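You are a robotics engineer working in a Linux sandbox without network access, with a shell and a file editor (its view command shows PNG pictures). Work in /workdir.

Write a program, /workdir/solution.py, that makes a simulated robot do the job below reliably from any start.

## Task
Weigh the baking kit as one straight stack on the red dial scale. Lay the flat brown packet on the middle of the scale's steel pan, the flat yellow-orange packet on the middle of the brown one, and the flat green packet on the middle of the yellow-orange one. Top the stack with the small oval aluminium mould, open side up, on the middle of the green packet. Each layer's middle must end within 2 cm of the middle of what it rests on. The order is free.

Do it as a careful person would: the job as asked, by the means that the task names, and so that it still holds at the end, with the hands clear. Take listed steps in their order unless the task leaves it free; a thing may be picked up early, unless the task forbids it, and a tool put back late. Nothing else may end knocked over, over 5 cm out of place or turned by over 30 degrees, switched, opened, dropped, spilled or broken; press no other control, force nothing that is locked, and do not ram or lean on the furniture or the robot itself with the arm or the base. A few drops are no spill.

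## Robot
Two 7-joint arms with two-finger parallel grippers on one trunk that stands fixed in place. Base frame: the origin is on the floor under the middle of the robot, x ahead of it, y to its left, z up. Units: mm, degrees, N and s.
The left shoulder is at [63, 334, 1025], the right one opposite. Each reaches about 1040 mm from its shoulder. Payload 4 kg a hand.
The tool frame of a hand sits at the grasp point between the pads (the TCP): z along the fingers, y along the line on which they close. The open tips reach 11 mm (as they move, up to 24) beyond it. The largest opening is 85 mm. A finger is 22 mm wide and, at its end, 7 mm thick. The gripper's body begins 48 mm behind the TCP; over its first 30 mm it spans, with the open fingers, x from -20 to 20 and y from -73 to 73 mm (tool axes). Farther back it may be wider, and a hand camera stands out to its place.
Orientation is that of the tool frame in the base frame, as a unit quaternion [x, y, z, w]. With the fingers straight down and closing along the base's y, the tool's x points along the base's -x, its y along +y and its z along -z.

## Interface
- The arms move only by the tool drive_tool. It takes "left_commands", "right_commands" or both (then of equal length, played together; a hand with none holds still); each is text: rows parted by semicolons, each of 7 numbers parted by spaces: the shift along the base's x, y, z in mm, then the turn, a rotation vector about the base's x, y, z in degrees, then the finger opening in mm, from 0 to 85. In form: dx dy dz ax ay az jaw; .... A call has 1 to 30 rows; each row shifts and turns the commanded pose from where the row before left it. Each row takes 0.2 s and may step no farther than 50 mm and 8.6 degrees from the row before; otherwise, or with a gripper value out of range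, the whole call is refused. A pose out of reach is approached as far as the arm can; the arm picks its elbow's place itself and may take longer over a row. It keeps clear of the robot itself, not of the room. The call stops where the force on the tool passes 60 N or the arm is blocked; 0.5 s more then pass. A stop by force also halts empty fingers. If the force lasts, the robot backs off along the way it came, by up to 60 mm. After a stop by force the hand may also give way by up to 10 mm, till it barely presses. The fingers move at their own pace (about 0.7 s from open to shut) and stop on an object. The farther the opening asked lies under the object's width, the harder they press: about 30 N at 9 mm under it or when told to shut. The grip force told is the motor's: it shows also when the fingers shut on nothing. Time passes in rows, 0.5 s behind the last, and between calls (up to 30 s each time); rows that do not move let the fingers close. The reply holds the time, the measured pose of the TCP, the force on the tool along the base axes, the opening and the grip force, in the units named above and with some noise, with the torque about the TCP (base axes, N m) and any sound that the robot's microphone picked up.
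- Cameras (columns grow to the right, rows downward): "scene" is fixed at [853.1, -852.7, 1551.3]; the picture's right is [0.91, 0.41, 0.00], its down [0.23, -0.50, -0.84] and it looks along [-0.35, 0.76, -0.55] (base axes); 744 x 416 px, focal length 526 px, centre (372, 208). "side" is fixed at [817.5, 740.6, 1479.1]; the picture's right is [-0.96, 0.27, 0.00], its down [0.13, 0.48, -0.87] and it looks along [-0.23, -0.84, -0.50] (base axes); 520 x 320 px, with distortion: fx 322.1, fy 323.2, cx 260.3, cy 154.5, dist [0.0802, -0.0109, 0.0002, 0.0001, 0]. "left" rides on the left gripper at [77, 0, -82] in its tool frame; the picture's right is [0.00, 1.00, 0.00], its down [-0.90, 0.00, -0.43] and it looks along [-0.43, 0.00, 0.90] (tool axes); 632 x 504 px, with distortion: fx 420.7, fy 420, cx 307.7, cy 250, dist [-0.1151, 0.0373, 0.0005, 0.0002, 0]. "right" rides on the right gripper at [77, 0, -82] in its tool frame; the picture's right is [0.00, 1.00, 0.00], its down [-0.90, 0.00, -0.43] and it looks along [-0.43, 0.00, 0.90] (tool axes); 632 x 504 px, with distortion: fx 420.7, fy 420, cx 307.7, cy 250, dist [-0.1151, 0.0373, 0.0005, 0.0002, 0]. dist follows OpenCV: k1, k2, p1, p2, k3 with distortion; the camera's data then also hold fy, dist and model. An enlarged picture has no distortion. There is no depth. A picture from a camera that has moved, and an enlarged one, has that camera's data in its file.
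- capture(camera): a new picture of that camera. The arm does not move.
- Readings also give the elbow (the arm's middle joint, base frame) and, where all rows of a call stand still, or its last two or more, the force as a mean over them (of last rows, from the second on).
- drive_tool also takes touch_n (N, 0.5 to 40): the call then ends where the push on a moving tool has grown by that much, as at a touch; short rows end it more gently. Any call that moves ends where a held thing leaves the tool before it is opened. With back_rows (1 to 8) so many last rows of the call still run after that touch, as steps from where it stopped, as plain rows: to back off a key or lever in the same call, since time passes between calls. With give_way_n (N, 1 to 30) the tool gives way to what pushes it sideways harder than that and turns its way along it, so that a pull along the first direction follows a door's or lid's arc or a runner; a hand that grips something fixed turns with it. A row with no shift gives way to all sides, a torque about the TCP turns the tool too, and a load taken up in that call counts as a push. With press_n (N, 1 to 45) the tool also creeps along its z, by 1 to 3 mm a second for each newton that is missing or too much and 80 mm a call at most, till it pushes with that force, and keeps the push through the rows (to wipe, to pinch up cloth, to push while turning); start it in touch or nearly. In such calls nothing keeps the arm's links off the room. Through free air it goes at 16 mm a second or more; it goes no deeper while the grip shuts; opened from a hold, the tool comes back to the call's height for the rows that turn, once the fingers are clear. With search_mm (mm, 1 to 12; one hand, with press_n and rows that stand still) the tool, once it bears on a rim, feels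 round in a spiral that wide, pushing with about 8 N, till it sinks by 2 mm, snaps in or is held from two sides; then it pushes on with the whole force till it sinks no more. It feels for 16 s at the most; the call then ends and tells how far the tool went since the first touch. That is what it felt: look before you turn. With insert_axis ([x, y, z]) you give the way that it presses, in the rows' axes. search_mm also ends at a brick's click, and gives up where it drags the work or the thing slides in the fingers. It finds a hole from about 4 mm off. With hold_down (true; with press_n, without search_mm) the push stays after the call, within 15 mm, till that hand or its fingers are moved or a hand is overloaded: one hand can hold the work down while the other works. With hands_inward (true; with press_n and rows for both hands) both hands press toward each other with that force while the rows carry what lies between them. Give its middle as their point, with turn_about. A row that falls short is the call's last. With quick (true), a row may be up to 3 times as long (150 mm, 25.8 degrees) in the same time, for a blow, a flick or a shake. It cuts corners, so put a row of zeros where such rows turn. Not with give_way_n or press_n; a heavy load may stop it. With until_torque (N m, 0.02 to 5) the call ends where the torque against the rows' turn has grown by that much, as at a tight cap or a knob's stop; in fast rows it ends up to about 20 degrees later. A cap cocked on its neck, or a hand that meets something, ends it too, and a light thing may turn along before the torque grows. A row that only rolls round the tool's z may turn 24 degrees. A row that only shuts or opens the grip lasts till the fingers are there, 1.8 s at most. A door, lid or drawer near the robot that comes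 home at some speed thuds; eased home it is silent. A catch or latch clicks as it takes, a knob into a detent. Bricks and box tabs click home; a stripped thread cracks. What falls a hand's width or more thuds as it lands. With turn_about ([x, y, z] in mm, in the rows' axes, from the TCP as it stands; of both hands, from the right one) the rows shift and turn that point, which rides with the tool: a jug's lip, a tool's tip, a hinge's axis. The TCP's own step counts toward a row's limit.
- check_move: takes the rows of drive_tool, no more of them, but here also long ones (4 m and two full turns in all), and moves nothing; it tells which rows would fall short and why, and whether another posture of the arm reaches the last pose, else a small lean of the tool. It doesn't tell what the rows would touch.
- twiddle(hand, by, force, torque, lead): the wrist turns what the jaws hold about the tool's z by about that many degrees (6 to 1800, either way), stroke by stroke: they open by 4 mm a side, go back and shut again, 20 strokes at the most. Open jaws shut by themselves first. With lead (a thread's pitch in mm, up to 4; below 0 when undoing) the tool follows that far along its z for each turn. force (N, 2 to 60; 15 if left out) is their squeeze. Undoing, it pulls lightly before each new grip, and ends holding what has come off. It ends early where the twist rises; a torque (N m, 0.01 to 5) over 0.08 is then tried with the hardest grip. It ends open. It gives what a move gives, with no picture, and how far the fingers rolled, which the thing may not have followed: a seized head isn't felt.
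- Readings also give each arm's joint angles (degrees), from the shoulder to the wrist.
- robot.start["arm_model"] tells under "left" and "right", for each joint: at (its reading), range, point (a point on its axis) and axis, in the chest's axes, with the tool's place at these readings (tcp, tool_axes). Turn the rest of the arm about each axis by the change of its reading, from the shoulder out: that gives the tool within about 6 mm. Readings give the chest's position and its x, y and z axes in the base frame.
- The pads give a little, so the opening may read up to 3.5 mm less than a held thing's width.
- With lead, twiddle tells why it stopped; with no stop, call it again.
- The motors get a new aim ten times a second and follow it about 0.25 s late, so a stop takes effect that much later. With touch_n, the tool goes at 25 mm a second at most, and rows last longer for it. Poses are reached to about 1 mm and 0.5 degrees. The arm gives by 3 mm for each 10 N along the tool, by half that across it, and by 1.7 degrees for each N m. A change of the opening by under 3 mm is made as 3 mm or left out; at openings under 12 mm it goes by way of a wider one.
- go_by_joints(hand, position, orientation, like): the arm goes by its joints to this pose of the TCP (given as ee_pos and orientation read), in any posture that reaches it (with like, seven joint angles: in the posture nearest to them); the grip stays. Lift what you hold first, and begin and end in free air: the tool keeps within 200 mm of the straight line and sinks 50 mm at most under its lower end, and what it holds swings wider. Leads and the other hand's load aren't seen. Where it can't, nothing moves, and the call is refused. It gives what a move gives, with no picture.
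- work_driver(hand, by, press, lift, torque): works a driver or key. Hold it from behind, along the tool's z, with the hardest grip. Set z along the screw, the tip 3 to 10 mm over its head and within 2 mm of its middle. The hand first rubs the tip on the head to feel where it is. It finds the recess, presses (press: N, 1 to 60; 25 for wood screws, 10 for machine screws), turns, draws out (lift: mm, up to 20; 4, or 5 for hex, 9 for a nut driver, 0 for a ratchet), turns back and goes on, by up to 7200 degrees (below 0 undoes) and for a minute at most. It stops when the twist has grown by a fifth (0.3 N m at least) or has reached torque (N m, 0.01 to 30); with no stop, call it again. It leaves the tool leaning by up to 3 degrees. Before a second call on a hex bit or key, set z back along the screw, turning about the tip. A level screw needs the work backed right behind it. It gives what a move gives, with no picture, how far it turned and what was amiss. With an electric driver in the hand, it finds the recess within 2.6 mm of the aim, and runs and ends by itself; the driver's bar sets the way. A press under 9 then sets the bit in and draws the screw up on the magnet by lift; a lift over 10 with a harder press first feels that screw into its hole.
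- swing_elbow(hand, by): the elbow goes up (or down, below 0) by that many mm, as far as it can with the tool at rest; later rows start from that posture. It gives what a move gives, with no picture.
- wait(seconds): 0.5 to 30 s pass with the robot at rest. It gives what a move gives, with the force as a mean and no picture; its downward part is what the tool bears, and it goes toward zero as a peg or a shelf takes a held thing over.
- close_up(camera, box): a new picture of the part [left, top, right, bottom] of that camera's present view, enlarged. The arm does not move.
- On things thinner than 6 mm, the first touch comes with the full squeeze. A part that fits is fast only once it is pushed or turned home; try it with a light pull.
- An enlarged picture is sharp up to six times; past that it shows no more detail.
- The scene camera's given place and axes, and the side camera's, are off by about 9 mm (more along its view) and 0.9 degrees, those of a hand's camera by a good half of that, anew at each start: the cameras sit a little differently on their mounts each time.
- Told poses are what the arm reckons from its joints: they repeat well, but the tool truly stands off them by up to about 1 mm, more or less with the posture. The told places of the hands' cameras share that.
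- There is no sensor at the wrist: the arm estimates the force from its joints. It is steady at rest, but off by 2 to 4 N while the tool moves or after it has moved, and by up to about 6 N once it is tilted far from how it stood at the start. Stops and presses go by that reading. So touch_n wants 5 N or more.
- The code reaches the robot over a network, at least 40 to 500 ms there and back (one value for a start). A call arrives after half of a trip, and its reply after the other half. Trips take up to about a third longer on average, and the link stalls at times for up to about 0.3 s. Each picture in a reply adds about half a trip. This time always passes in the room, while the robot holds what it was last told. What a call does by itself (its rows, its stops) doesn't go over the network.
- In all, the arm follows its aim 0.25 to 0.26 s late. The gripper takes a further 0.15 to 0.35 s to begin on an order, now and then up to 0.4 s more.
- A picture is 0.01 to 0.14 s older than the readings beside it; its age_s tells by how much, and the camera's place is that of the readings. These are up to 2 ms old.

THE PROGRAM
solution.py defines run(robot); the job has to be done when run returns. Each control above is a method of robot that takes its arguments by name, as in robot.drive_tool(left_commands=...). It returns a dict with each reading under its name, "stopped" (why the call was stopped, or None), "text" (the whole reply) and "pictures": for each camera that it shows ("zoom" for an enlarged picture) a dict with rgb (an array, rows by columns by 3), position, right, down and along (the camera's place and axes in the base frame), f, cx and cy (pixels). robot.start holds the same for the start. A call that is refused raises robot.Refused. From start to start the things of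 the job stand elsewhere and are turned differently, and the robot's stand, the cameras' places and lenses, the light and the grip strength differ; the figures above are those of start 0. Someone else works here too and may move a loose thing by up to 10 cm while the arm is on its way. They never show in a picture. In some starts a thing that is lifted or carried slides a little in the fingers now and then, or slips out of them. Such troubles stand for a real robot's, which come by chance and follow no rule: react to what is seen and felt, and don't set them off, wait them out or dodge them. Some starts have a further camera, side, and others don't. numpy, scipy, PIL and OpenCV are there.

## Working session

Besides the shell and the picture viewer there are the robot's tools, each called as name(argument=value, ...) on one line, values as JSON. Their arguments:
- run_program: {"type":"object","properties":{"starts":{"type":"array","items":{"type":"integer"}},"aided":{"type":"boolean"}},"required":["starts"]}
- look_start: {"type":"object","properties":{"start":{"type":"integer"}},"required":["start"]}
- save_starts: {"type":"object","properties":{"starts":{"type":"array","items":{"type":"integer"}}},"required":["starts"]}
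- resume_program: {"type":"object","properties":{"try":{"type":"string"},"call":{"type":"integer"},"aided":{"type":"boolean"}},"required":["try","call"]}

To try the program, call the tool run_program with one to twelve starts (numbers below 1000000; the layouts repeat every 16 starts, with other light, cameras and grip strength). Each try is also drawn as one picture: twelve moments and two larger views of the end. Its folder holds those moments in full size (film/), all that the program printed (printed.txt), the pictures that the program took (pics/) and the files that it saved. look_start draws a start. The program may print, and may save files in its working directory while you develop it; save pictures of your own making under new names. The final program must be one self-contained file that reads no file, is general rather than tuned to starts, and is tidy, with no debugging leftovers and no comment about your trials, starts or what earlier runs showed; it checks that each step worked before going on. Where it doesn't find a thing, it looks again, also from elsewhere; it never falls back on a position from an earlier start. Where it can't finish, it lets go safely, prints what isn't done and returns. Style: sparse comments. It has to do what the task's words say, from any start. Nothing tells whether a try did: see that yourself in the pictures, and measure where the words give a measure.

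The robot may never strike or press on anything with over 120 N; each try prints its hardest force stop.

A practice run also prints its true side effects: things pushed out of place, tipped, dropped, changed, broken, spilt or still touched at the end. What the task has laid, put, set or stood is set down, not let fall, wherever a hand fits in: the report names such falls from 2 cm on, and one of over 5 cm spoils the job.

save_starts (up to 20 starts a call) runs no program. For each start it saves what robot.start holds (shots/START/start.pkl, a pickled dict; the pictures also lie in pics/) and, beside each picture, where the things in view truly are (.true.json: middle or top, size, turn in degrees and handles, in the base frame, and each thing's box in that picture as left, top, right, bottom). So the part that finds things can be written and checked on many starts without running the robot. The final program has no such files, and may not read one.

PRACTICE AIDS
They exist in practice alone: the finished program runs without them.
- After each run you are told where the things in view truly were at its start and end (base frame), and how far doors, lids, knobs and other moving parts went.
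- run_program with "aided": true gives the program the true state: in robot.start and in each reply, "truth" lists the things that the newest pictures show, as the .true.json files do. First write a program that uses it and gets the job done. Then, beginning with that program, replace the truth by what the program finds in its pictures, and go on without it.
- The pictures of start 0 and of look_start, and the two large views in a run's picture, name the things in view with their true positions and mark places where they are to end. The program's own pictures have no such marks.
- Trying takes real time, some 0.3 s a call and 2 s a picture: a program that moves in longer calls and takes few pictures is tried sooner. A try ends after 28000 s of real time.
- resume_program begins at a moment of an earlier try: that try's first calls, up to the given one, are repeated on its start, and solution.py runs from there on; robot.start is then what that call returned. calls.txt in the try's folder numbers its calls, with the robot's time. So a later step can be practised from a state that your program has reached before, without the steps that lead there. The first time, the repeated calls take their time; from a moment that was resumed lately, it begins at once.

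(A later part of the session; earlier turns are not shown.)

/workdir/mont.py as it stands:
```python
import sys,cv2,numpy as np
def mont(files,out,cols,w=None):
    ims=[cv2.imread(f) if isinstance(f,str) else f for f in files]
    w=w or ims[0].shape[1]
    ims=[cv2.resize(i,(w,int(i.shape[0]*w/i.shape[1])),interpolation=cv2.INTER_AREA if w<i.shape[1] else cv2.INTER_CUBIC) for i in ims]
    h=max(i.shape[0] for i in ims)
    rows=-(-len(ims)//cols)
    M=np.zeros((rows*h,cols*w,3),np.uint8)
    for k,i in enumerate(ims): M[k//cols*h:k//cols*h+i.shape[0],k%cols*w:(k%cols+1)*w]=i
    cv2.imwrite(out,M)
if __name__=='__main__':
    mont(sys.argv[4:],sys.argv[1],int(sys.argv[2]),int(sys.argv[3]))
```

View /workdir/v/a.png

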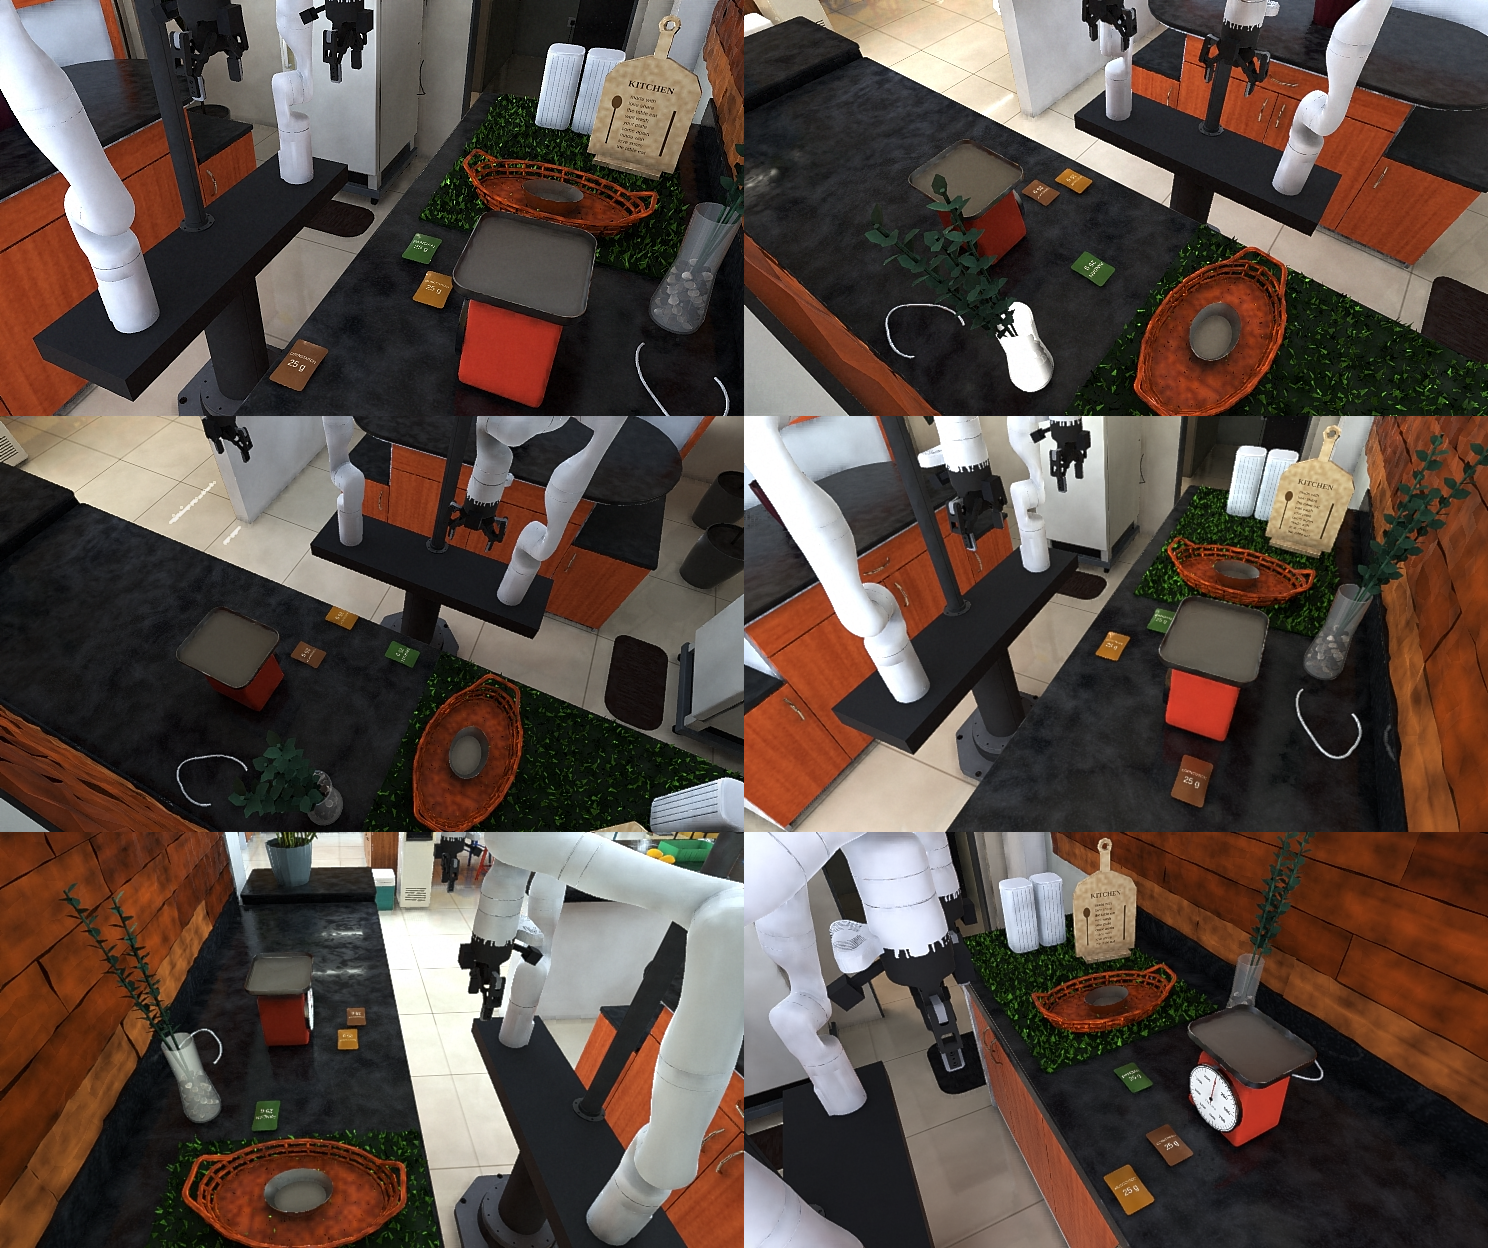

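View /workdir/v/b.png

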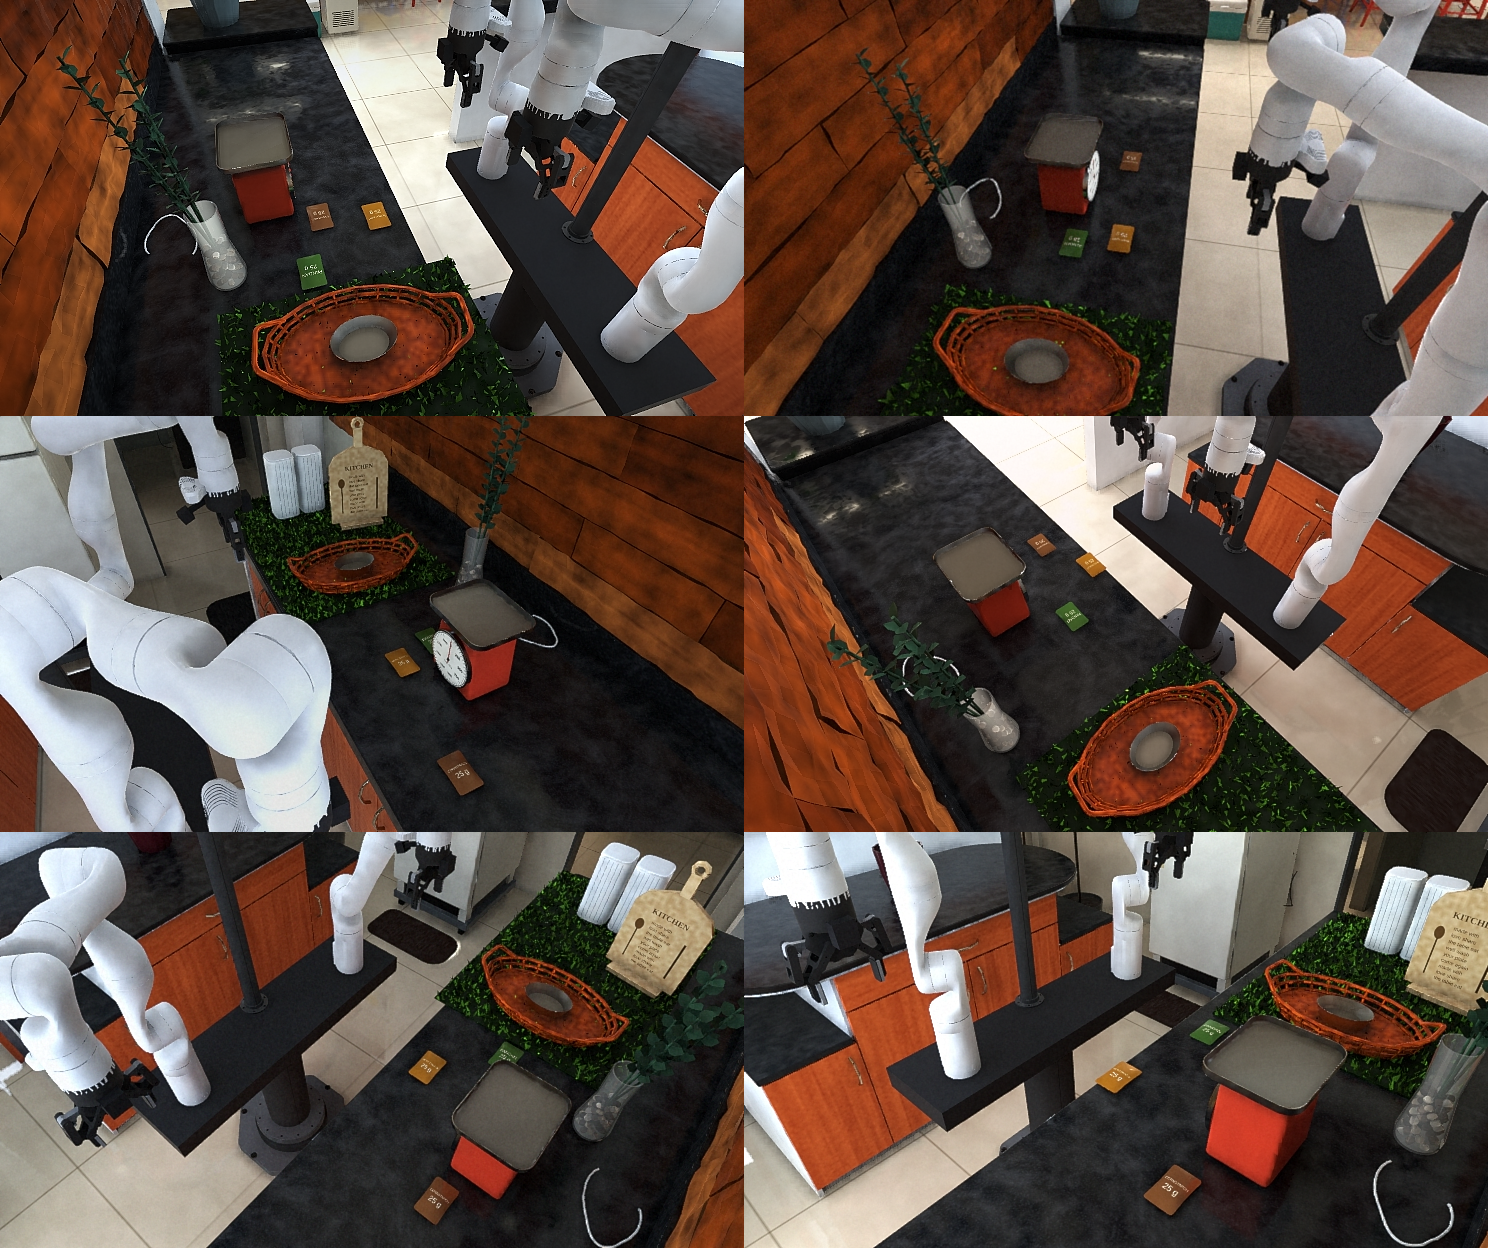

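save_starts(starts=[16,17,18,19,20,21,22,23,24,25,26,27,28,29,30,31,1000,2001,30002,400003])

```text
shots/16: start.pkl, pics/000_scene.true.json, pics/000_right.true.json, pics/000_left.true.json, pics/000_side.true.json
shots/17: start.pkl, pics/000_scene.true.json, pics/000_right.true.json, pics/000_left.true.json, pics/000_side.true.json
shots/18: start.pkl, pics/000_scene.true.json, pics/000_right.true.json, pics/000_left.true.json, pics/000_side.true.json
shots/19: start.pkl, pics/000_scene.true.json, pics/000_right.true.json, pics/000_left.true.json, pics/000_side.true.json
shots/20: start.pkl, pics/000_scene.true.json, pics/000_right.true.json, pics/000_left.true.json, pics/000_side.true.json
shots/21: start.pkl, pics/000_scene.true.json, pics/000_right.true.json, pics/000_left.true.json, pics/000_side.true.json
shots/22: start.pkl, pics/000_scene.true.json, pics/000_right.true.json, pics/000_left.true.json, pics/000_side.true.json
shots/23: start.pkl, pics/000_scene.true.json, pics/000_right.true.json, pics/000_left.true.json, pics/000_side.true.json
shots/24: start.pkl, pics/000_scene.true.json, pics/000_right.true.json, pics/000_left.true.json, pics/000_side.true.json
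shots/25: start.pkl, pics/000_scene.true.json, pics/000_right.true.json, pics/000_left.true.json, pics/000_side.true.json
shots/26: start.pkl, pics/000_scene.true.json, pics/000_right.true.json, pics/000_left.true.json, pics/000_side.true.json
shots/27: start.pkl, pics/000_scene.true.json, pics/000_right.true.json, pics/000_left.true.json, pics/000_side.true.json
shots/28: start.pkl, pics/000_scene.true.json, pics/000_right.true.json, pics/000_left.true.json, pics/000_side.true.json
shots/29: start.pkl, pics/000_scene.true.json, pics/000_right.true.json, pics/000_left.true.json, pics/000_side.true.json
shots/30: start.pkl, pics/000_scene.true.json, pics/000_right.true.json, pics/000_left.true.json, pics/000_side.true.json
shots/31: start.pkl, pics/000_scene.true.json, pics/000_right.true.json, pics/000_left.true.json, pics/000_side.true.json
shots/1000: start.pkl, pics/000_scene.true.json, pics/000_right.true.json, pics/000_left.true.json, pics/000_side.true.json
shots/2001: start.pkl, pics/000_scene.true.json, pics/000_right.true.json, pics/000_left.true.json, pics/000_side.true.json
shots/30002: start.pkl, pics/000_scene.true.json, pics/000_right.true.json, pics/000_left.true.json, pics/000_side.true.json
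shots/400003: start.pkl, pics/000_scene.true.json, pics/000_right.true.json, pics/000_left.true.json, pics/000_side.true.json
```

View /workdir/v/c.png

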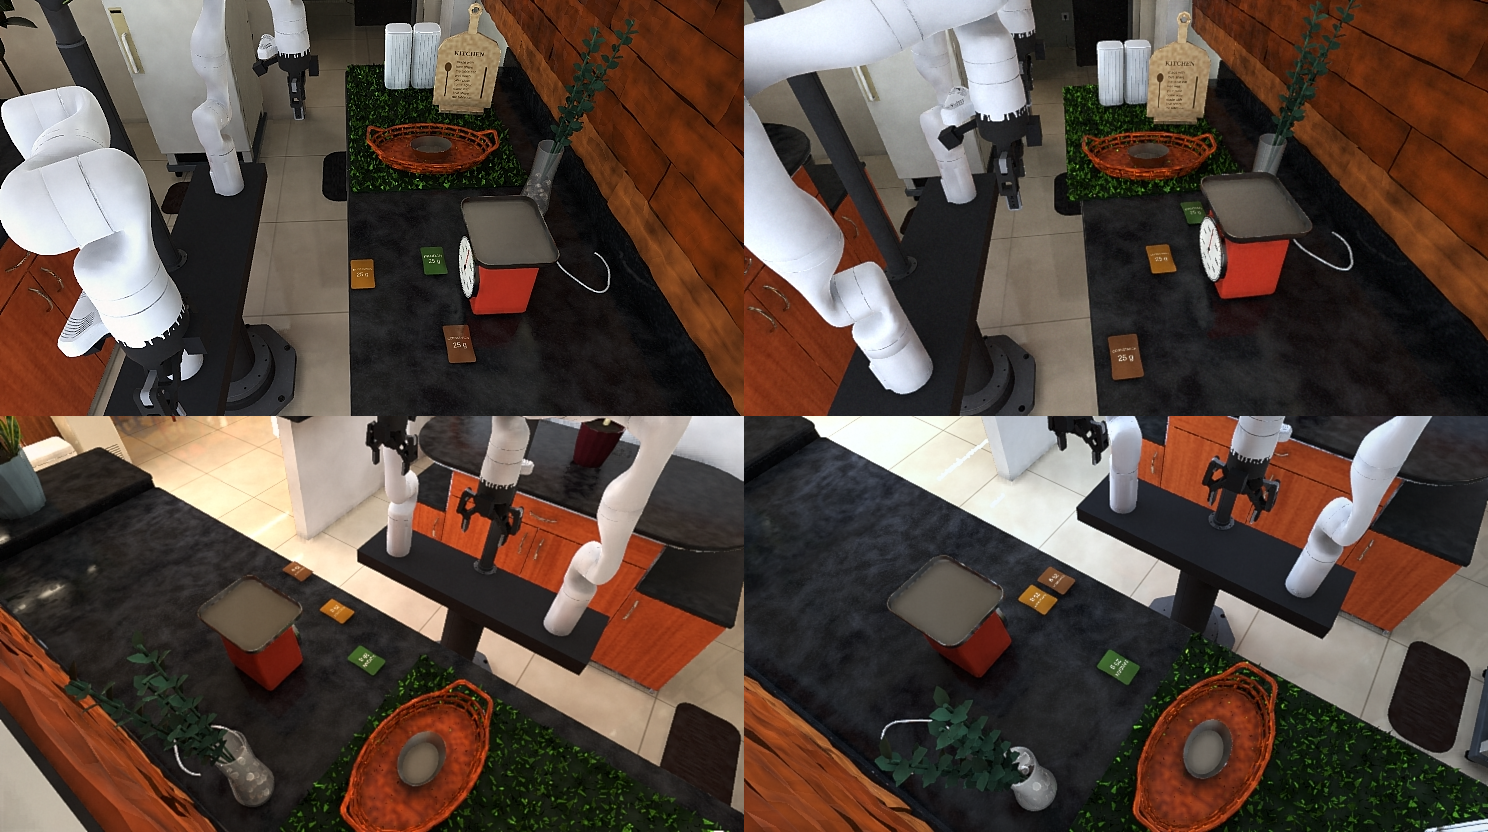

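```bash
cd /workdir; cat > dump.py <<'E'
import json,glob,pickle,sys
for s in map(int,sys.argv[1:]):
    d=pickle.load(open(f'shots/{s}/start.pkl','rb'))
    t={x['name']:x for x in json.load(open(f'shots/{s}/pics/000_scene.true.json'))['things']}
    o=[]
    for n in ['dial scale pan','cornstarch packet','muscovado packet','pandan packet','llanera mould']:
        x=t[n]; c=x.get('centre',x.get('top')); o.append('%s(%d,%d,%d|%d)'%(n[:4],*c,x['yaw']))
    p=d['pictures']
    print(s,s%16,' '.join(o),list(p)[3:],p['left']['f'],p['left']['rgb'].shape,p['scene']['rgb'].shape, [round(v) for v in d['left_ee_pos']],[round(v) for v in d['right_ee_pos']],d['left_orientation'],d['right_orientation'])
E
python3 dump.py $(seq 0 31) 1000 2001 30002 400003
```

```text
0 0 dial(810,-250,1080|-90) corn(514,-395,886|0) musc(652,-139,886|0) pand(588,-32,886|0) llan(801,230,916|0) ['side'] 420.7 (504, 632, 3) (416, 744, 3) [368, 76, 1197] [298, -230, 1260] [0.0, 1.0, 0.0, 0.0] [0.0, 1.0, 0.0, 0.0]
1 1 dial(810,-200,1080|-90) corn(628,-191,886|0) musc(542,-146,886|0) pand(740,70,886|0) llan(740,374,916|0) ['side'] 420.7 (504, 632, 3) (416, 744, 3) [341, 158, 1197] [337, -167, 1197] [0.0, 1.0, 0.0, 0.0] [0.0, 1.0, 0.0, 0.0]
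2 2 dial(810,-250,1080|-90) corn(662,-149,886|0) musc(504,-124,886|0) pand(539,96,886|0) llan(740,357,916|0) ['side'] 420.7 (504, 632, 3) (416, 744, 3) [337, 166, 1197] [310, -575, 1197] [0.0, 1.0, 0.0, -0.001] [0.0, 1.0, 0.0, 0.0]
3 3 dial(810,-200,1080|-90) corn(836,-374,886|0) musc(561,-103,886|0) pand(645,36,886|0) llan(789,280,916|0) ['side'] 420.7 (504, 632, 3) (416, 744, 3) [359, 113, 1197] [323, -192, 1197] [0.0, 1.0, 0.0, 0.0] [-0.001, 1.0, 0.0, 0.0]
4 4 dial(810,-250,1080|-90) corn(607,-307,886|0) musc(636,-196,886|0) pand(839,79,886|0) llan(740,308,916|0) ['side'] 420.7 (504, 632, 3) (416, 744, 3) [368, 77, 1197] [291, -593, 1197] [0.0, 1.0, 0.0, 0.0] [-0.001, 1.0, 0.001, 0.0]
5 5 dial(810,-300,1080|-90) corn(644,-299,886|0) musc(519,-343,886|0) pand(686,-96,886|0) llan(771,180,916|0) ['side'] 420.7 (504, 632, 3) (416, 744, 3) [373, 50, 1197] [296, -232, 1252] [-0.001, 1.0, -0.001, 0.001] [0.0, 1.0, 0.0, 0.0]
6 6 dial(810,-250,1080|-90) corn(688,-151,886|0) musc(544,-113,886|0) pand(740,15,886|0) llan(671,230,916|0) ['side'] 420.7 (504, 632, 3) (416, 744, 3) [348, 144, 1197] [345, -149, 1198] [0.0, 1.0, 0.0, 0.0] [-0.001, 1.0, 0.0, 0.0]
7 7 dial(810,-200,1080|-90) corn(663,-381,886|0) musc(637,-63,886|0) pand(757,-25,886|0) llan(740,320,916|0) ['side'] 420.7 (504, 632, 3) (416, 744, 3) [367, 86, 1197] [291, -592, 1197] [0.0, 1.0, 0.0, 0.0] [0.002, 1.0, 0.0, 0.001]
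8 8 dial(810,-250,1080|-90) corn(630,-468,886|0) musc(680,-140,886|0) pand(792,-107,886|0) llan(740,272,916|0) ['side'] 420.7 (504, 632, 3) (416, 744, 3) [366, 89, 1197] [267, -613, 1198] [0.0, 1.0, 0.0, 0.0] [0.001, 1.0, -0.001, 0.0]
9 9 dial(810,-200,1080|-90) corn(571,-338,886|0) musc(497,-168,886|0) pand(661,-47,886|0) llan(740,386,916|0) ['side'] 420.7 (504, 632, 3) (416, 744, 3) [356, 120, 1198] [319, -199, 1197] [-0.001, 1.0, 0.0, 0.001] [0.0, 1.0, 0.0, 0.0]
10 10 dial(810,-50,1080|-90) corn(772,-206,886|0) musc(560,61,886|0) pand(698,215,886|0) llan(694,430,916|0) ['side'] 420.7 (504, 632, 3) (416, 744, 3) [373, 269, 1197] [343, -536, 1197] [0.0, 1.0, -0.001, 0.0] [0.0, 1.0, 0.0, 0.0]
11 11 dial(810,-200,1080|-90) corn(754,-376,886|0) musc(496,-218,886|0) pand(552,47,886|0) llan(771,280,916|0) ['side'] 420.7 (504, 632, 3) (416, 744, 3) [364, 96, 1197] [280, -602, 1197] [0.0, 1.0, 0.001, 0.0] [0.001, 1.0, 0.0, 0.0]
12 12 dial(810,-250,1080|-90) corn(707,-394,886|0) musc(504,-191,886|0) pand(687,-157,886|0) llan(740,282,916|0) ['side'] 420.7 (504, 632, 3) (416, 744, 3) [365, 93, 1197] [263, -616, 1218] [0.0, 1.0, 0.0, 0.0] [0.0, 1.0, 0.001, -0.001]
13 13 dial(810,-250,1080|-90) corn(529,-430,886|0) musc(649,-187,886|0) pand(777,-28,886|0) llan(693,230,916|0) ['side'] 420.7 (504, 632, 3) (416, 744, 3) [362, 102, 1197] [363, -282, 1197] [0.001, 1.0, 0.0, 0.0] [0.0, 1.0, 0.0, 0.0]
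14 14 dial(810,-250,1080|-90) corn(499,-438,886|0) musc(557,-220,886|0) pand(645,-41,886|0) llan(800,230,916|0) ['side'] 420.7 (504, 632, 3) (416, 744, 3) [365, 92, 1197] [307, -218, 1242] [0.0, 1.0, 0.0, 0.0] [0.0, 1.0, 0.0, 0.0]
15 15 dial(810,-300,1080|-90) corn(537,-248,886|0) musc(615,-251,886|0) pand(665,36,886|0) llan(740,305,916|0) ['side'] 420.7 (504, 632, 3) (416, 744, 3) [357, 117, 1197] [385, -252, 1198] [0.0, 1.0, 0.0, 0.0] [0.0, 1.0, 0.001, 0.001]
16 0 dial(810,-250,1080|-90) corn(514,-395,886|0) musc(652,-139,886|0) pand(588,-32,886|0) llan(801,230,916|0) ['side'] 420.7 (504, 632, 3) (416, 744, 3) [366, 88, 1197] [374, -267, 1197] [0.0, 1.0, 0.0, 0.0] [-0.001, 1.0, 0.0, 0.001]
17 1 dial(810,-200,1080|-90) corn(628,-191,886|0) musc(542,-146,886|0) pand(740,70,886|0) llan(740,374,916|0) ['side'] 420.7 (504, 632, 3) (416, 744, 3) [358, 118, 1197] [309, -576, 1197] [-0.002, 1.0, 0.002, -0.001] [0.0, 1.0, 0.0, 0.0]
18 2 dial(810,-250,1080|-90) corn(662,-149,886|0) musc(504,-124,886|0) pand(539,96,886|0) llan(740,357,916|0) ['side'] 420.7 (504, 632, 3) (416, 744, 3) [355, 123, 1226] [345, -150, 1197] [0.0, 1.0, 0.001, -0.001] [0.0, 1.0, 0.0, 0.0]
19 3 dial(810,-200,1080|-90) corn(836,-374,886|0) musc(561,-103,886|0) pand(645,36,886|0) llan(789,280,916|0) ['side'] 420.7 (504, 632, 3) (416, 744, 3) [355, 125, 1197] [290, -594, 1197] [0.0, 1.0, 0.0, 0.0] [0.0, 1.0, 0.0, 0.0]
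20 4 dial(810,-250,1080|-90) corn(607,-307,886|0) musc(636,-196,886|0) pand(839,79,886|0) llan(740,308,916|0) ['side'] 420.7 (504, 632, 3) (416, 744, 3) [363, 100, 1197] [337, -167, 1197] [0.0, 1.0, 0.0, 0.0] [0.0, 1.0, -0.001, -0.001]
21 5 dial(810,-300,1080|-90) corn(644,-299,886|0) musc(519,-343,886|0) pand(686,-96,886|0) llan(771,180,916|0) ['side'] 420.7 (504, 632, 3) (416, 744, 3) [371, 64, 1197] [385, -251, 1197] [0.0, 1.0, 0.0, 0.0] [0.0, 1.0, 0.0, 0.001]
22 6 dial(810,-250,1080|-90) corn(688,-151,886|0) musc(544,-113,886|0) pand(740,15,886|0) llan(671,230,916|0) ['side'] 420.7 (504, 632, 3) (416, 744, 3) [355, 125, 1234] [340, -161, 1220] [0.0, 1.0, 0.0, 0.0] [-0.001, 1.0, -0.001, -0.001]
23 7 dial(810,-200,1080|-90) corn(663,-381,886|0) musc(637,-63,886|0) pand(757,-25,886|0) llan(740,320,916|0) ['side'] 420.7 (504, 632, 3) (416, 744, 3) [366, 85, 1197] [292, -593, 1197] [0.001, 1.0, 0.0, 0.0] [-0.001, 1.0, 0.0, 0.0]
24 8 dial(810,-250,1080|-90) corn(630,-468,886|0) musc(680,-140,886|0) pand(792,-107,886|0) llan(740,272,916|0) ['side'] 420.7 (504, 632, 3) (416, 744, 3) [365, 92, 1197] [371, -272, 1197] [-0.001, 1.0, 0.0, 0.0] [-0.003, 1.0, -0.004, 0.002]
25 9 dial(810,-200,1080|-90) corn(571,-338,886|0) musc(497,-168,886|0) pand(661,-47,886|0) llan(740,386,916|0) ['side'] 420.7 (504, 632, 3) (416, 744, 3) [364, 91, 1196] [317, -202, 1197] [0.0, 1.0, 0.0, -0.001] [0.0, 1.0, 0.0, 0.0]
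26 10 dial(810,-50,1080|-90) corn(772,-206,886|0) musc(560,61,886|0) pand(698,215,886|0) llan(694,430,916|0) ['side'] 420.7 (504, 632, 3) (416, 744, 3) [335, 170, 1219] [344, -535, 1197] [0.001, 1.0, 0.0, 0.001] [-0.003, 1.0, -0.001, 0.0]
27 11 dial(810,-200,1080|-90) corn(754,-376,886|0) musc(496,-218,886|0) pand(552,47,886|0) llan(771,280,916|0) ['side'] 420.7 (504, 632, 3) (416, 744, 3) [362, 105, 1197] [280, -602, 1234] [0.0, 1.0, 0.0, 0.0] [0.0, 1.0, 0.001, 0.0]
28 12 dial(810,-250,1080|-90) corn(707,-394,886|0) musc(504,-191,886|0) pand(687,-157,886|0) llan(740,282,916|0) ['side'] 420.7 (504, 632, 3) (416, 744, 3) [365, 90, 1197] [356, -292, 1197] [0.0, 1.0, 0.0, 0.0] [0.0, 1.0, 0.001, 0.0]
29 13 dial(810,-250,1080|-90) corn(529,-430,886|0) musc(649,-187,886|0) pand(777,-28,886|0) llan(693,230,916|0) ['side'] 420.7 (504, 632, 3) (416, 744, 3) [368, 77, 1228] [323, -192, 1197] [0.0, 1.0, 0.001, 0.0] [0.001, 1.0, 0.0, 0.0]
30 14 dial(810,-250,1080|-90) corn(499,-438,886|0) musc(557,-220,886|0) pand(645,-41,886|0) llan(800,230,916|0) ['side'] 420.7 (504, 632, 3) (416, 744, 3) [369, 71, 1197] [312, -209, 1231] [0.0, 1.0, 0.0, 0.0] [-0.001, 1.0, -0.001, 0.0]
31 15 dial(810,-300,1080|-90) corn(537,-248,886|0) musc(615,-251,886|0) pand(665,36,886|0) llan(740,305,916|0) ['side'] 420.7 (504, 632, 3) (416, 744, 3) [353, 130, 1197] [331, -179, 1218] [0.0, 1.0, 0.0, -0.001] [0.0, 1.0, 0.0, 0.001]
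1000 8 dial(810,-250,1080|-90) corn(630,-468,886|0) musc(680,-140,886|0) pand(792,-107,886|0) llan(740,272,916|0) ['side'] 420.7 (504, 632, 3) (416, 744, 3) [373, 50, 1197] [267, -612, 1197] [0.0, 1.0, 0.0, 0.0] [-0.001, 1.0, 0.0, 0.0]
2001 1 dial(810,-200,1080|-90) corn(628,-191,886|0) musc(542,-146,886|0) pand(740,70,886|0) llan(740,374,916|0) ['side'] 420.7 (504, 632, 3) (416, 744, 3) [353, 129, 1225] [335, -172, 1228] [0.0, 1.0, 0.001, -0.001] [0.0, 1.0, 0.0, 0.0]
30002 2 dial(810,-250,1080|-90) corn(662,-149,886|0) musc(504,-124,886|0) pand(539,96,886|0) llan(740,357,916|0) ['side'] 420.7 (504, 632, 3) (416, 744, 3) [344, 154, 1197] [333, -176, 1197] [-0.001, 1.0, 0.0, -0.001] [0.001, 1.0, -0.001, 0.0]
400003 3 dial(810,-200,1080|-90) corn(836,-374,886|0) musc(561,-103,886|0) pand(645,36,886|0) llan(789,280,916|0) ['side'] 420.7 (504, 632, 3) (416, 744, 3) [354, 126, 1197] [382, -256, 1197] [0.0, 1.0, 0.0, 0.0] [0.0, 1.0, 0.0, 0.0]
```

look_start(start=6)

```text
clock: 0.0
left_ee_pos: [347.6, 143.8, 1196.9]
left_orientation: [0.0, 1.0, 0.0, 0.0]
left_contact_force: [0.0, 0.0, 0.0]
left_torque: [0.0, 0.0, 0.0]
left_width: 85.1
left_grasp_force: 0.1
left_joint angles: [27.7, 4.9, -5.6, 73.7, 0.5, 101.5, 146.7]
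left_elbow: [94.0, 317.9, 1444.0]
right_ee_pos: [344.8, -149.2, 1197.6]
right_orientation: [-0.001, 1.0, 0.0, 0.0]
right_contact_force: [0.0, 0.0, 0.0]
right_torque: [0.0, 0.0, 0.0]
right_width: 85.1
right_grasp_force: 0.1
right_joint angles: [31.8, 4.0, -0.4, 74.5, 0.0, 101.5, 147.9]
right_elbow: [88.0, -318.7, 1445.1]
chest position: [0.0, 0.0, 1024.7]
chest axes: [[1.0, 0.0, 0.0], [0.0, 1.0, 0.0], [0.0, 0.0, 1.0]]
pictures: runs/003_start6/pics/000_scene.png, runs/003_start6/pics/000_right.png, runs/003_start6/pics/000_left.png, runs/003_start6/pics/000_side.png
```

View /workdir/runs/003_start6/pics/000_right.png

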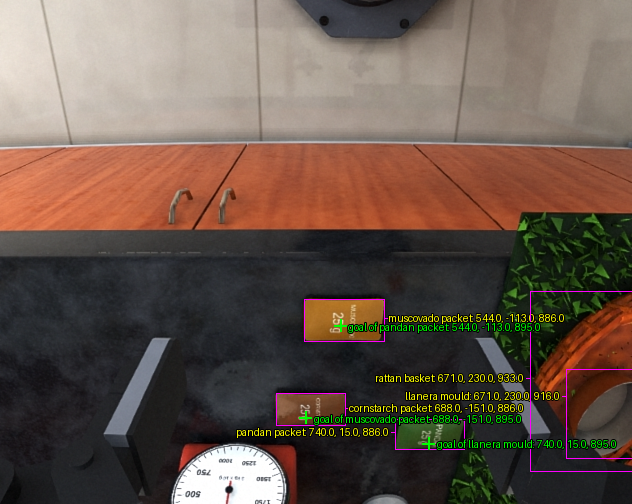

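```bash
cd /workdir; python3 mont.py v/a.png 4 474 shots/{0,1,2,3,4,5,6,7}/pics/000_{left,right}.png; grep -h -o '{"name": "\(rattan\|scale\)[^}]*}' shots/*/pics/000_scene.true.json | sort | uniq
```

```text
{"name": "rattan basket", "centre": [671.0, 230.0, 933.0], "size": [415.0, 232.0, 82.0], "yaw": -6.0, "tilt": 0, "foot_top_z": [892.0, 974.0], "box": [252, 284, 474, 403]}
{"name": "scale pan", "centre": [810.0, -200.0, 1081.0], "moves": "slides", "axis": [0.0, 0.0, -1.0], "now": -0.0, "shut_open": [-3.0, 24.0], "box": [384, 218, 488, 326]}
{"name": "scale pan", "centre": [810.0, -300.0, 1081.0], "moves": "slides", "axis": [0.0, 0.0, -1.0], "now": -0.0, "shut_open": [-3.0, 24.0], "box": [143, 139, 261, 233]}
{"name": "scale pan", "centre": [810.0, -300.0, 1081.0], "moves": "slides", "axis": [0.0, 0.0, -1.0], "now": -0.0, "shut_open": [-3.0, 24.0], "box": [458, 235, 601, 367]}
```

View /workdir/v/a.png

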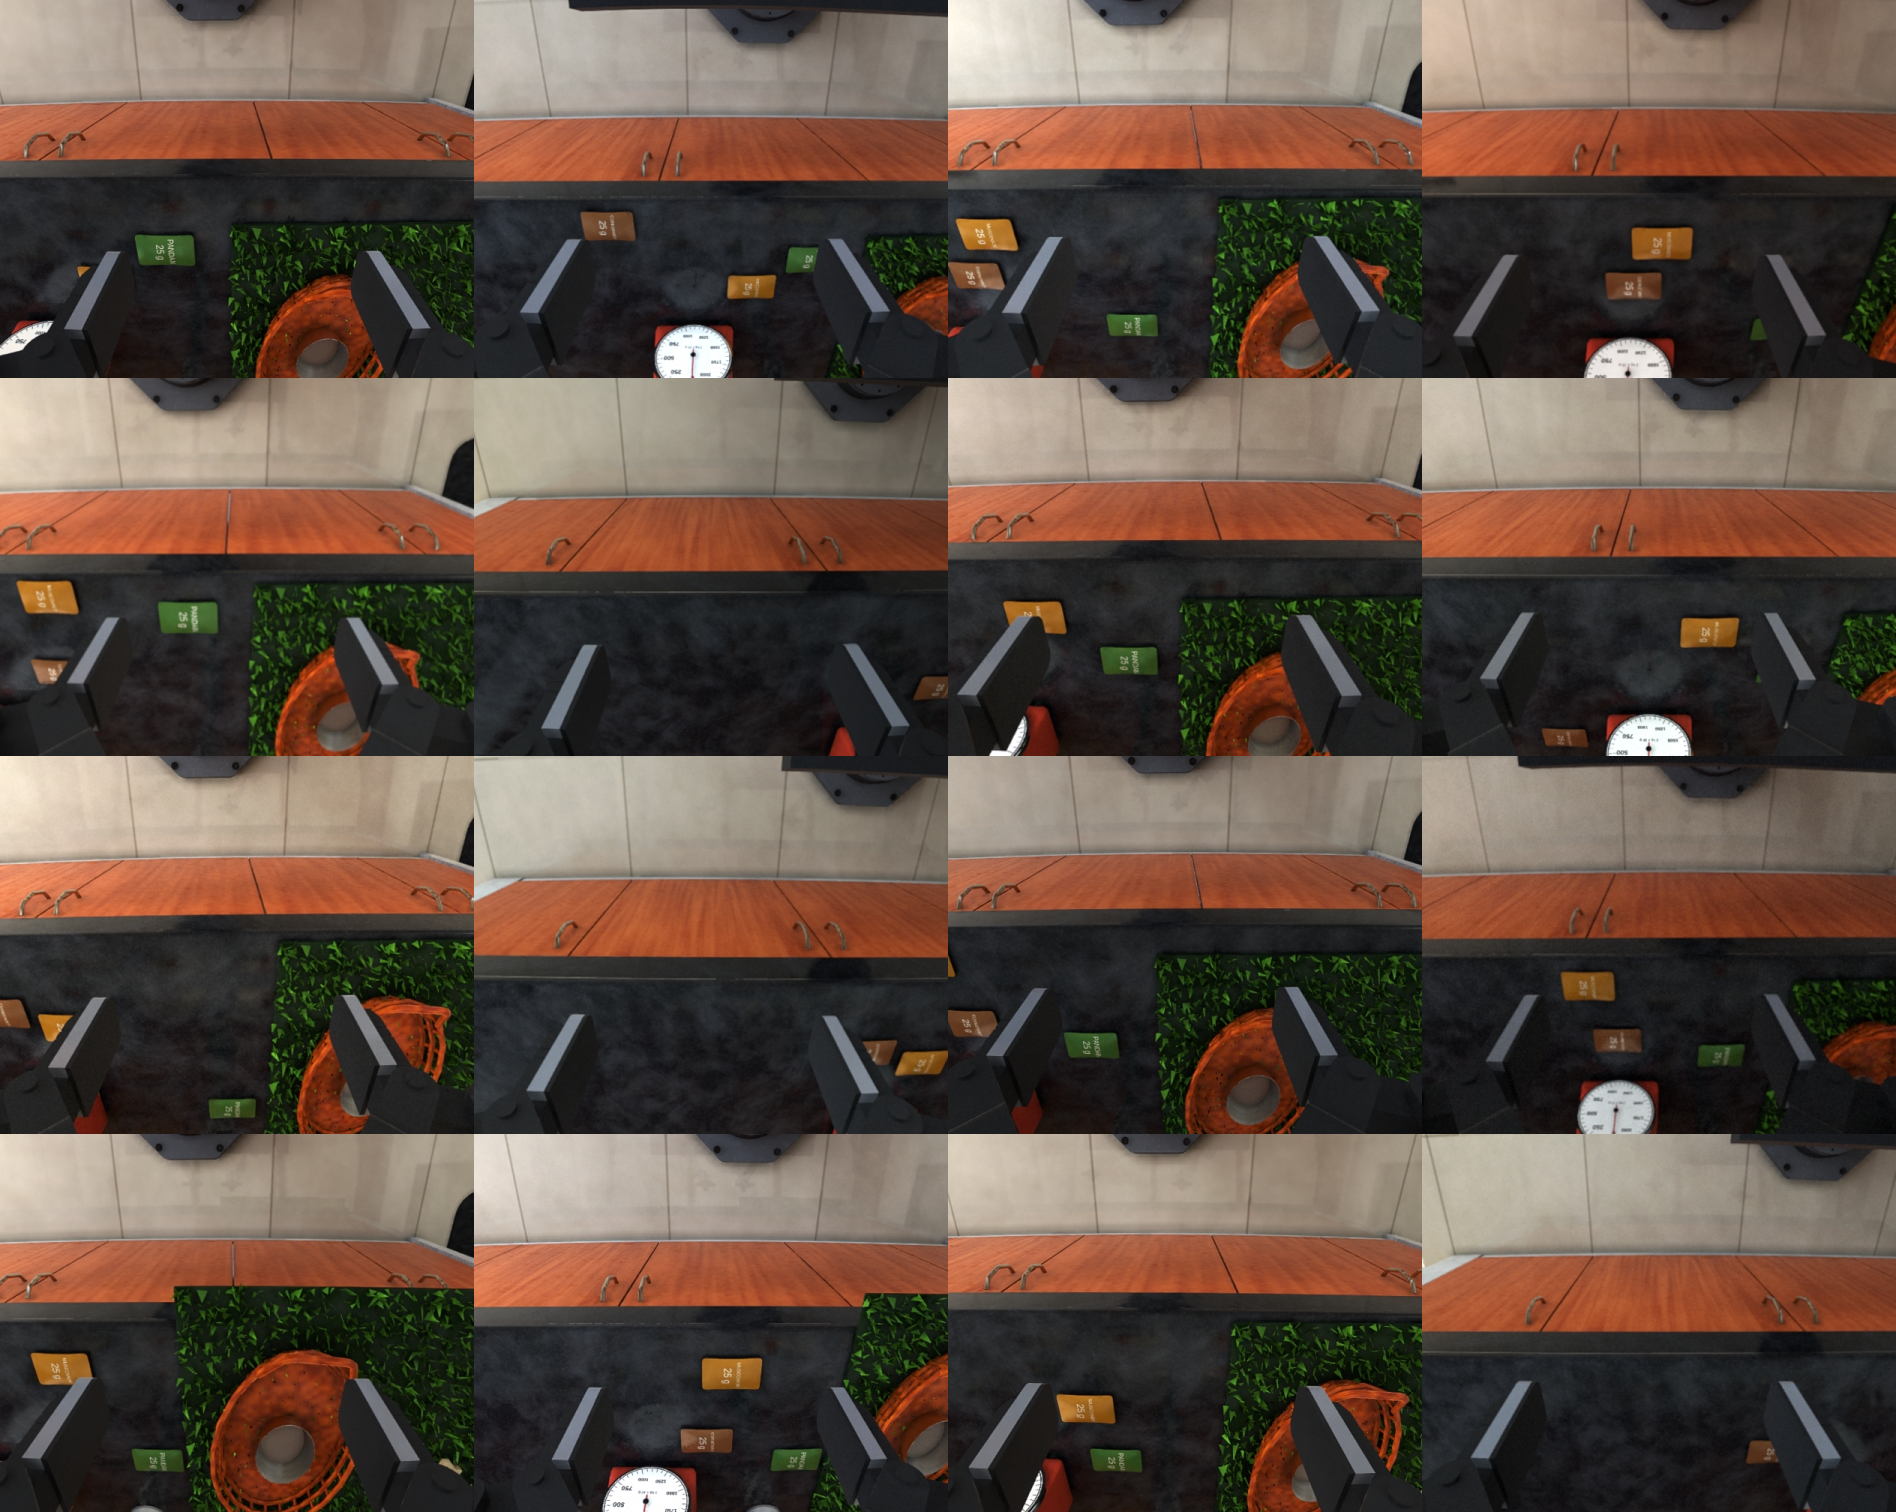

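```bash
cd /workdir; cat > lib.py <<'E'
import math, pickle
import numpy as np, cv2
from scipy.spatial.transform import Rotation as Rot

def aim(heading, tilt, roll=0.0):
    """Tool axes: fingers lean by tilt from straight down toward heading, camera on top."""
    h, t = math.radians(heading), math.radians(tilt)
    z = np.array([math.sin(t)*math.cos(h), math.sin(t)*math.sin(h), -math.cos(t)])
    x = np.array([math.cos(t)*math.cos(h), math.cos(t)*math.sin(h), math.sin(t)])
    R = np.column_stack([x, np.cross(z, x), z])
    return R @ Rot.from_euler('x', roll, degrees=True).as_matrix()

class Cam:
    def __init__(s, p):
        s.rgb = p.get('rgb'); s.pos = np.array(p['position'], float)
        R = np.column_stack([p['right'], p['down'], p['along']]).astype(float)
        u, _, vt = np.linalg.svd(R); s.R = u @ vt
        s.K = np.array([[p['f'],0,p['cx']],[0,p.get('fy') or p['f'],p['cy']],[0,0,1.]])
        d = p.get('dist'); s.dist = np.zeros(5) if d is None else np.array(d, float)
    def project(s, P):
        q = (np.asarray(P, float).reshape(-1,3) - s.pos) @ s.R
        return cv2.projectPoints(q, np.zeros(3), np.zeros(3), s.K, s.dist)[0].reshape(-1,2)
    def rays(s, uv):
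        n = cv2.undistortPoints(np.asarray(uv, float).reshape(-1,1,2), s.K, s.dist).reshape(-1,2)
        return np.c_[n, np.ones(len(n))] @ s.R.T
    def on_plane(s, uv, z):
        r = s.rays(uv); return s.pos + r*((z-s.pos[2])/r[:,2])[:,None]

class Bot:
    def __init__(s, robot):
        s.r = robot; s.st = robot.start; s.jaw = {h: min(85, robot.start[h+'_width']) for h in ('left','right')}; s.shots = {}
    def pose(s, h):
        return np.array(s.st[h+'_ee_pos'], float), Rot.from_quat(s.st[h+'_orientation']).as_matrix()
    def rows(s, h, way, jaw=None, step=40, turn=7):
        p, R = s.pose(h); out = []
        if jaw is not None: s.jaw[h] = jaw
        for q, S in way:
            q = np.array(q, float); S = R if S is None else S
            rv = Rot.from_matrix(S @ R.T).as_rotvec(degrees=True)
            n = max(1, math.ceil(max(np.linalg.norm(q-p)/step, np.linalg.norm(rv)/turn)))
            out += ['%.2f %.2f %.2f %.3f %.3f %.3f %.1f' % (*((q-p)/n), *(rv/n), s.jaw[h])]*n
            p, R = q, S
        return out
    def go(s, h, way, jaw=None, step=40, turn=7, hold=0, **kw):
        rows = s.rows(h, way, jaw, step, turn) + ['0 0 0 0 0 0 %.1f' % s.jaw[h]]*hold
        for i in range(0, len(rows), 30):
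            s.st = s.r.drive_tool(**{h+'_commands': '; '.join(rows[i:i+30])}, **kw)
            if s.st['stopped']: break
        p, R = s.pose(h); S = way[-1][1]
        print(h, 'at', p, 'err', np.round(p-way[-1][0],1), 0 if S is None else round(float(np.degrees(Rot.from_matrix(S@R.T).magnitude())),1), 'F', s.st[h+'_contact_force'], 'w', s.st[h+'_width'], s.st[h+'_grasp_force'], 'q', s.st[h+'_joint angles'], 'elbow', s.st[h+'_elbow'], 'stop', s.st['stopped'], 'pics', list(s.st.get('pictures', {})))
        return s.st
    def snap(s, name, cam, box=None):
        st = s.r.capture(camera=cam) if box is None else s.r.close_up(camera=cam, box=box)
        p = st['pictures'][cam if box is None else 'zoom']
        s.shots[name] = dict(p, state={k:v for k,v in st.items() if k!='pictures'})
        cv2.imwrite('x_'+name+'.png', p['rgb'][...,::-1])
        pickle.dump(s.shots, open('shots.pkl','wb'))
        return Cam(p)
E
cat > solution.py <<'E'
import sys; sys.path.insert(0,'/workdir')
from lib import *
def run(robot):
    b=Bot(robot)
    p,R=b.pose('right')
    b.go('right',[((420,-330,1260),aim(90,10)),((520,-300,1260),aim(0,35))])
    print(b.st['text']); print(b.st.keys())
    b.snap('r0','right')
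    b.go('right',[((800,-250,1230),aim(0,45))])
    b.snap('r1','right'); b.snap('sc1','scene')
    b.go('right',[((560,-300,1000),aim(0,45))])
    b.go('right',[((560,-300,1100),aim(0,85))])
    b.snap('r2','right')
    b.go('right',[((560,-450,1100),aim(30,45)),((760,-520,1020),aim(80,70))])
    b.snap('r3','right')
    b.go('right',[((560,-450,1100),aim(30,45)),((514,-395,960),aim(90,35))])
    b.snap('r4','right'); b.snap('sc4','scene',[200,200,400,416])
    b.go('left',[((420,250,1200),aim(-90,10)),((520,250,1200),aim(0,35))])
    b.snap('l0','left')
    b.go('left',[((790,230,1030),aim(0,35))])
    b.snap('l1','left')
    b.go('left',[((700,230,1030),aim(0,60))])
    b.snap('l2','left')
    b.snap('sc5','scene',[500,160,610,230])
    b.snap('sd5','side',[150,230,250,300])
E
```

```text
(no output)
```

run_program(starts=[0], aided=true)

```text
start 0: the program ran to its end; ended at 44 s after 21 calls; force stops 0; side effects: none; picture: runs/004_start0/film.png
truly, at the start (base frame, mm): cornstarch packet middle [514.0, -395.0, 886.0], turned 0.0 degrees; dial scale pan top [810.0, -250.0, 1080.0], turned -90.0 degrees; muscovado packet middle [652.0, -139.0, 886.0], turned 0.0 degrees; pandan packet middle [588.0, -32.0, 886.0], turned 0.0 degrees; llanera mould middle [801.0, 230.0, 916.0], turned 0.0 degrees
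truly, at the end (base frame, mm): cornstarch packet middle [514.0, -395.0, 886.0], turned 0.0 degrees; dial scale pan top [810.0, -250.0, 1080.0], turned -90.0 degrees; muscovado packet middle [652.0, -139.0, 886.0], turned 0.0 degrees; pandan packet middle [588.0, -32.0, 886.0], turned 0.0 degrees; llanera mould middle [801.0, 230.0, 916.0], turned 0.0 degrees; rattan basket middle [801.0, 230.0, 933.0], turned -6.0 degrees; turf mat middle [811.0, 480.0, 886.0], turned 0.0 degrees; dial scale middle [807.0, -250.0, 962.0], turned -90.0 degrees; scale pan middle [810.0, -250.0, 1081.0], slid to -0.0 (shut -3.0, open 24.0); wooden kitchen sign middle [957.0, 515.0, 1083.0], turned -10.0 degrees; glass vase middle [1056.0, -30.0, 990.0], turned 0.0 degrees
truly, parts that move: scale pan slides from -3 (shut) to 24 (open) mm: -0 at the start, -0 to -0 on the way, -0 at the end
.06]
left_width: 85.2
left_grasp_force: 0.1
left_joint angles: [37.5, 12.9, -2.5, 64.0, 0.6, 103.1, 140.2]
left_elbow: [138.1, 276.8, 1435.0]
right_ee_pos: [519.4, -300.9, 1260.1]
right_orientation: [0.954, 0.001, 0.301, 0.0]
right_contact_force: [-1.0, -1.5, -0.4]
right_torque: [-0.1, -0.12, 0.06]
right_width: 85.2
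right_grasp_force: 0.0
right_joint angles: [41.7, -4.8, 32.1, 81.3, 8.1, 68.2, -9.3]
right_elbow: [41.1, -356.0, 1444.0]
right joints allow a turn about the tool's z of: [160.0, -190.0]
chest position: [0.1, -0.1, 1024.7]
chest axes: [[1.0, 0.0, 0.0], [0.0, 1.0, 0.0], [0.0, 0.0, 1.0]]
dict_keys(['stopped', 'text', 'clock', 'left_ee_pos', 'left_orientation', 'left_contact_force', 'left_torque', 'left_width', 'left_grasp_force', 'left_joint angles', 'left_elbow', 'right_ee_pos', 'right_orientation', 'right_contact_force', 'right_torque', 'right_width', 'right_grasp_force', 'right_joint angles', 'right_elbow', "right joints allow a turn about the tool's z of", 'chest position', 'chest axes', 'truth', 'pictures'])
right at [ 800.4 -250.2 1228.9] err [ 0.4 -0.2 -1.1] 0.1 F [-0.7, -2.0, -0.3] w 85.2 0.0 q [23.2, 33.0, 34.6, 47.4, -20.5, 58.8, 2.6] elbow [275.9, -245.1, 1376.0] stop None pics []
right at [ 559.3 -298.9 1001.5] err [-0.7  1.1  1.5] 0.1 F [0.0, -1.7, 0.2] w 85.2 0.1 q [31.0, 8.1, 27.9, 127.5, -17.8, 0.4, 12.6] elbow [116.0, -303.0, 1440.9] stop None pics []
right at [ 560.6 -300.2 1076.8] err [  0.6  -0.2 -23.2] 9.3 F [-1.0, -2.4, -2.4] w 85.2 0.1 q [-14.4, 11.7, -26.4, 144.8, -16.0, -52.9, 12.1] elbow [138.0, -356.1, 1437.2] stop None pics []
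right at [ 720.8 -506.6 1035.1] err [-39.2  13.4  15.1] 10.8 F [-0.2, -0.5, -2.5] w 85.2 0.0 q [-38.2, 78.4, -17.5, 2.4, 130.2, -110.7, -93.1] elbow [380.2, -588.9, 1110.9] stop None pics []
right at [ 513.4 -394.7  960.1] err [-0.6  0.3  0.1] 0.2 F [-0.3, 0.4, -1.4] w 85.2 0.0 q [-33.1, 35.4, -8.1, 84.5, 153.0, -78.3, -54.2] elbow [260.9, -467.0, 1368.2] stop None pics []
left at [ 519.8  249.4 1200.2] err [-0.2 -0.6  0.2] 0.2 F [-0.4, 0.0, 1.4] w 85.2 0.1 q [20.9, -2.9, 4.9, 91.2, 10.9, 58.3, -18.9] elbow [43.0, 341.9, 1445.0] stop None pics []
left at [ 790.3  231.  1029.6] err [ 0.3  1.  -0.4] 0.3 F [-1.1, -1.2, 1.9] w 85.2 0.0 q [14.2, 37.7, 8.2, 66.1, 0.3, 42.2, -9.5] elbow [310.9, 272.2, 1356.9] stop None pics []
left at [ 699.5  230.  1030.3] err [-0.5  0.   0.3] 0.7 F [0.1, -4.1, 2.7] w 85.2 0.1 q [41.8, 26.1, 36.9, 114.1, 4.4, -15.0, -20.9] elbow [205.2, 209.1, 1401.0] stop None pics []
```

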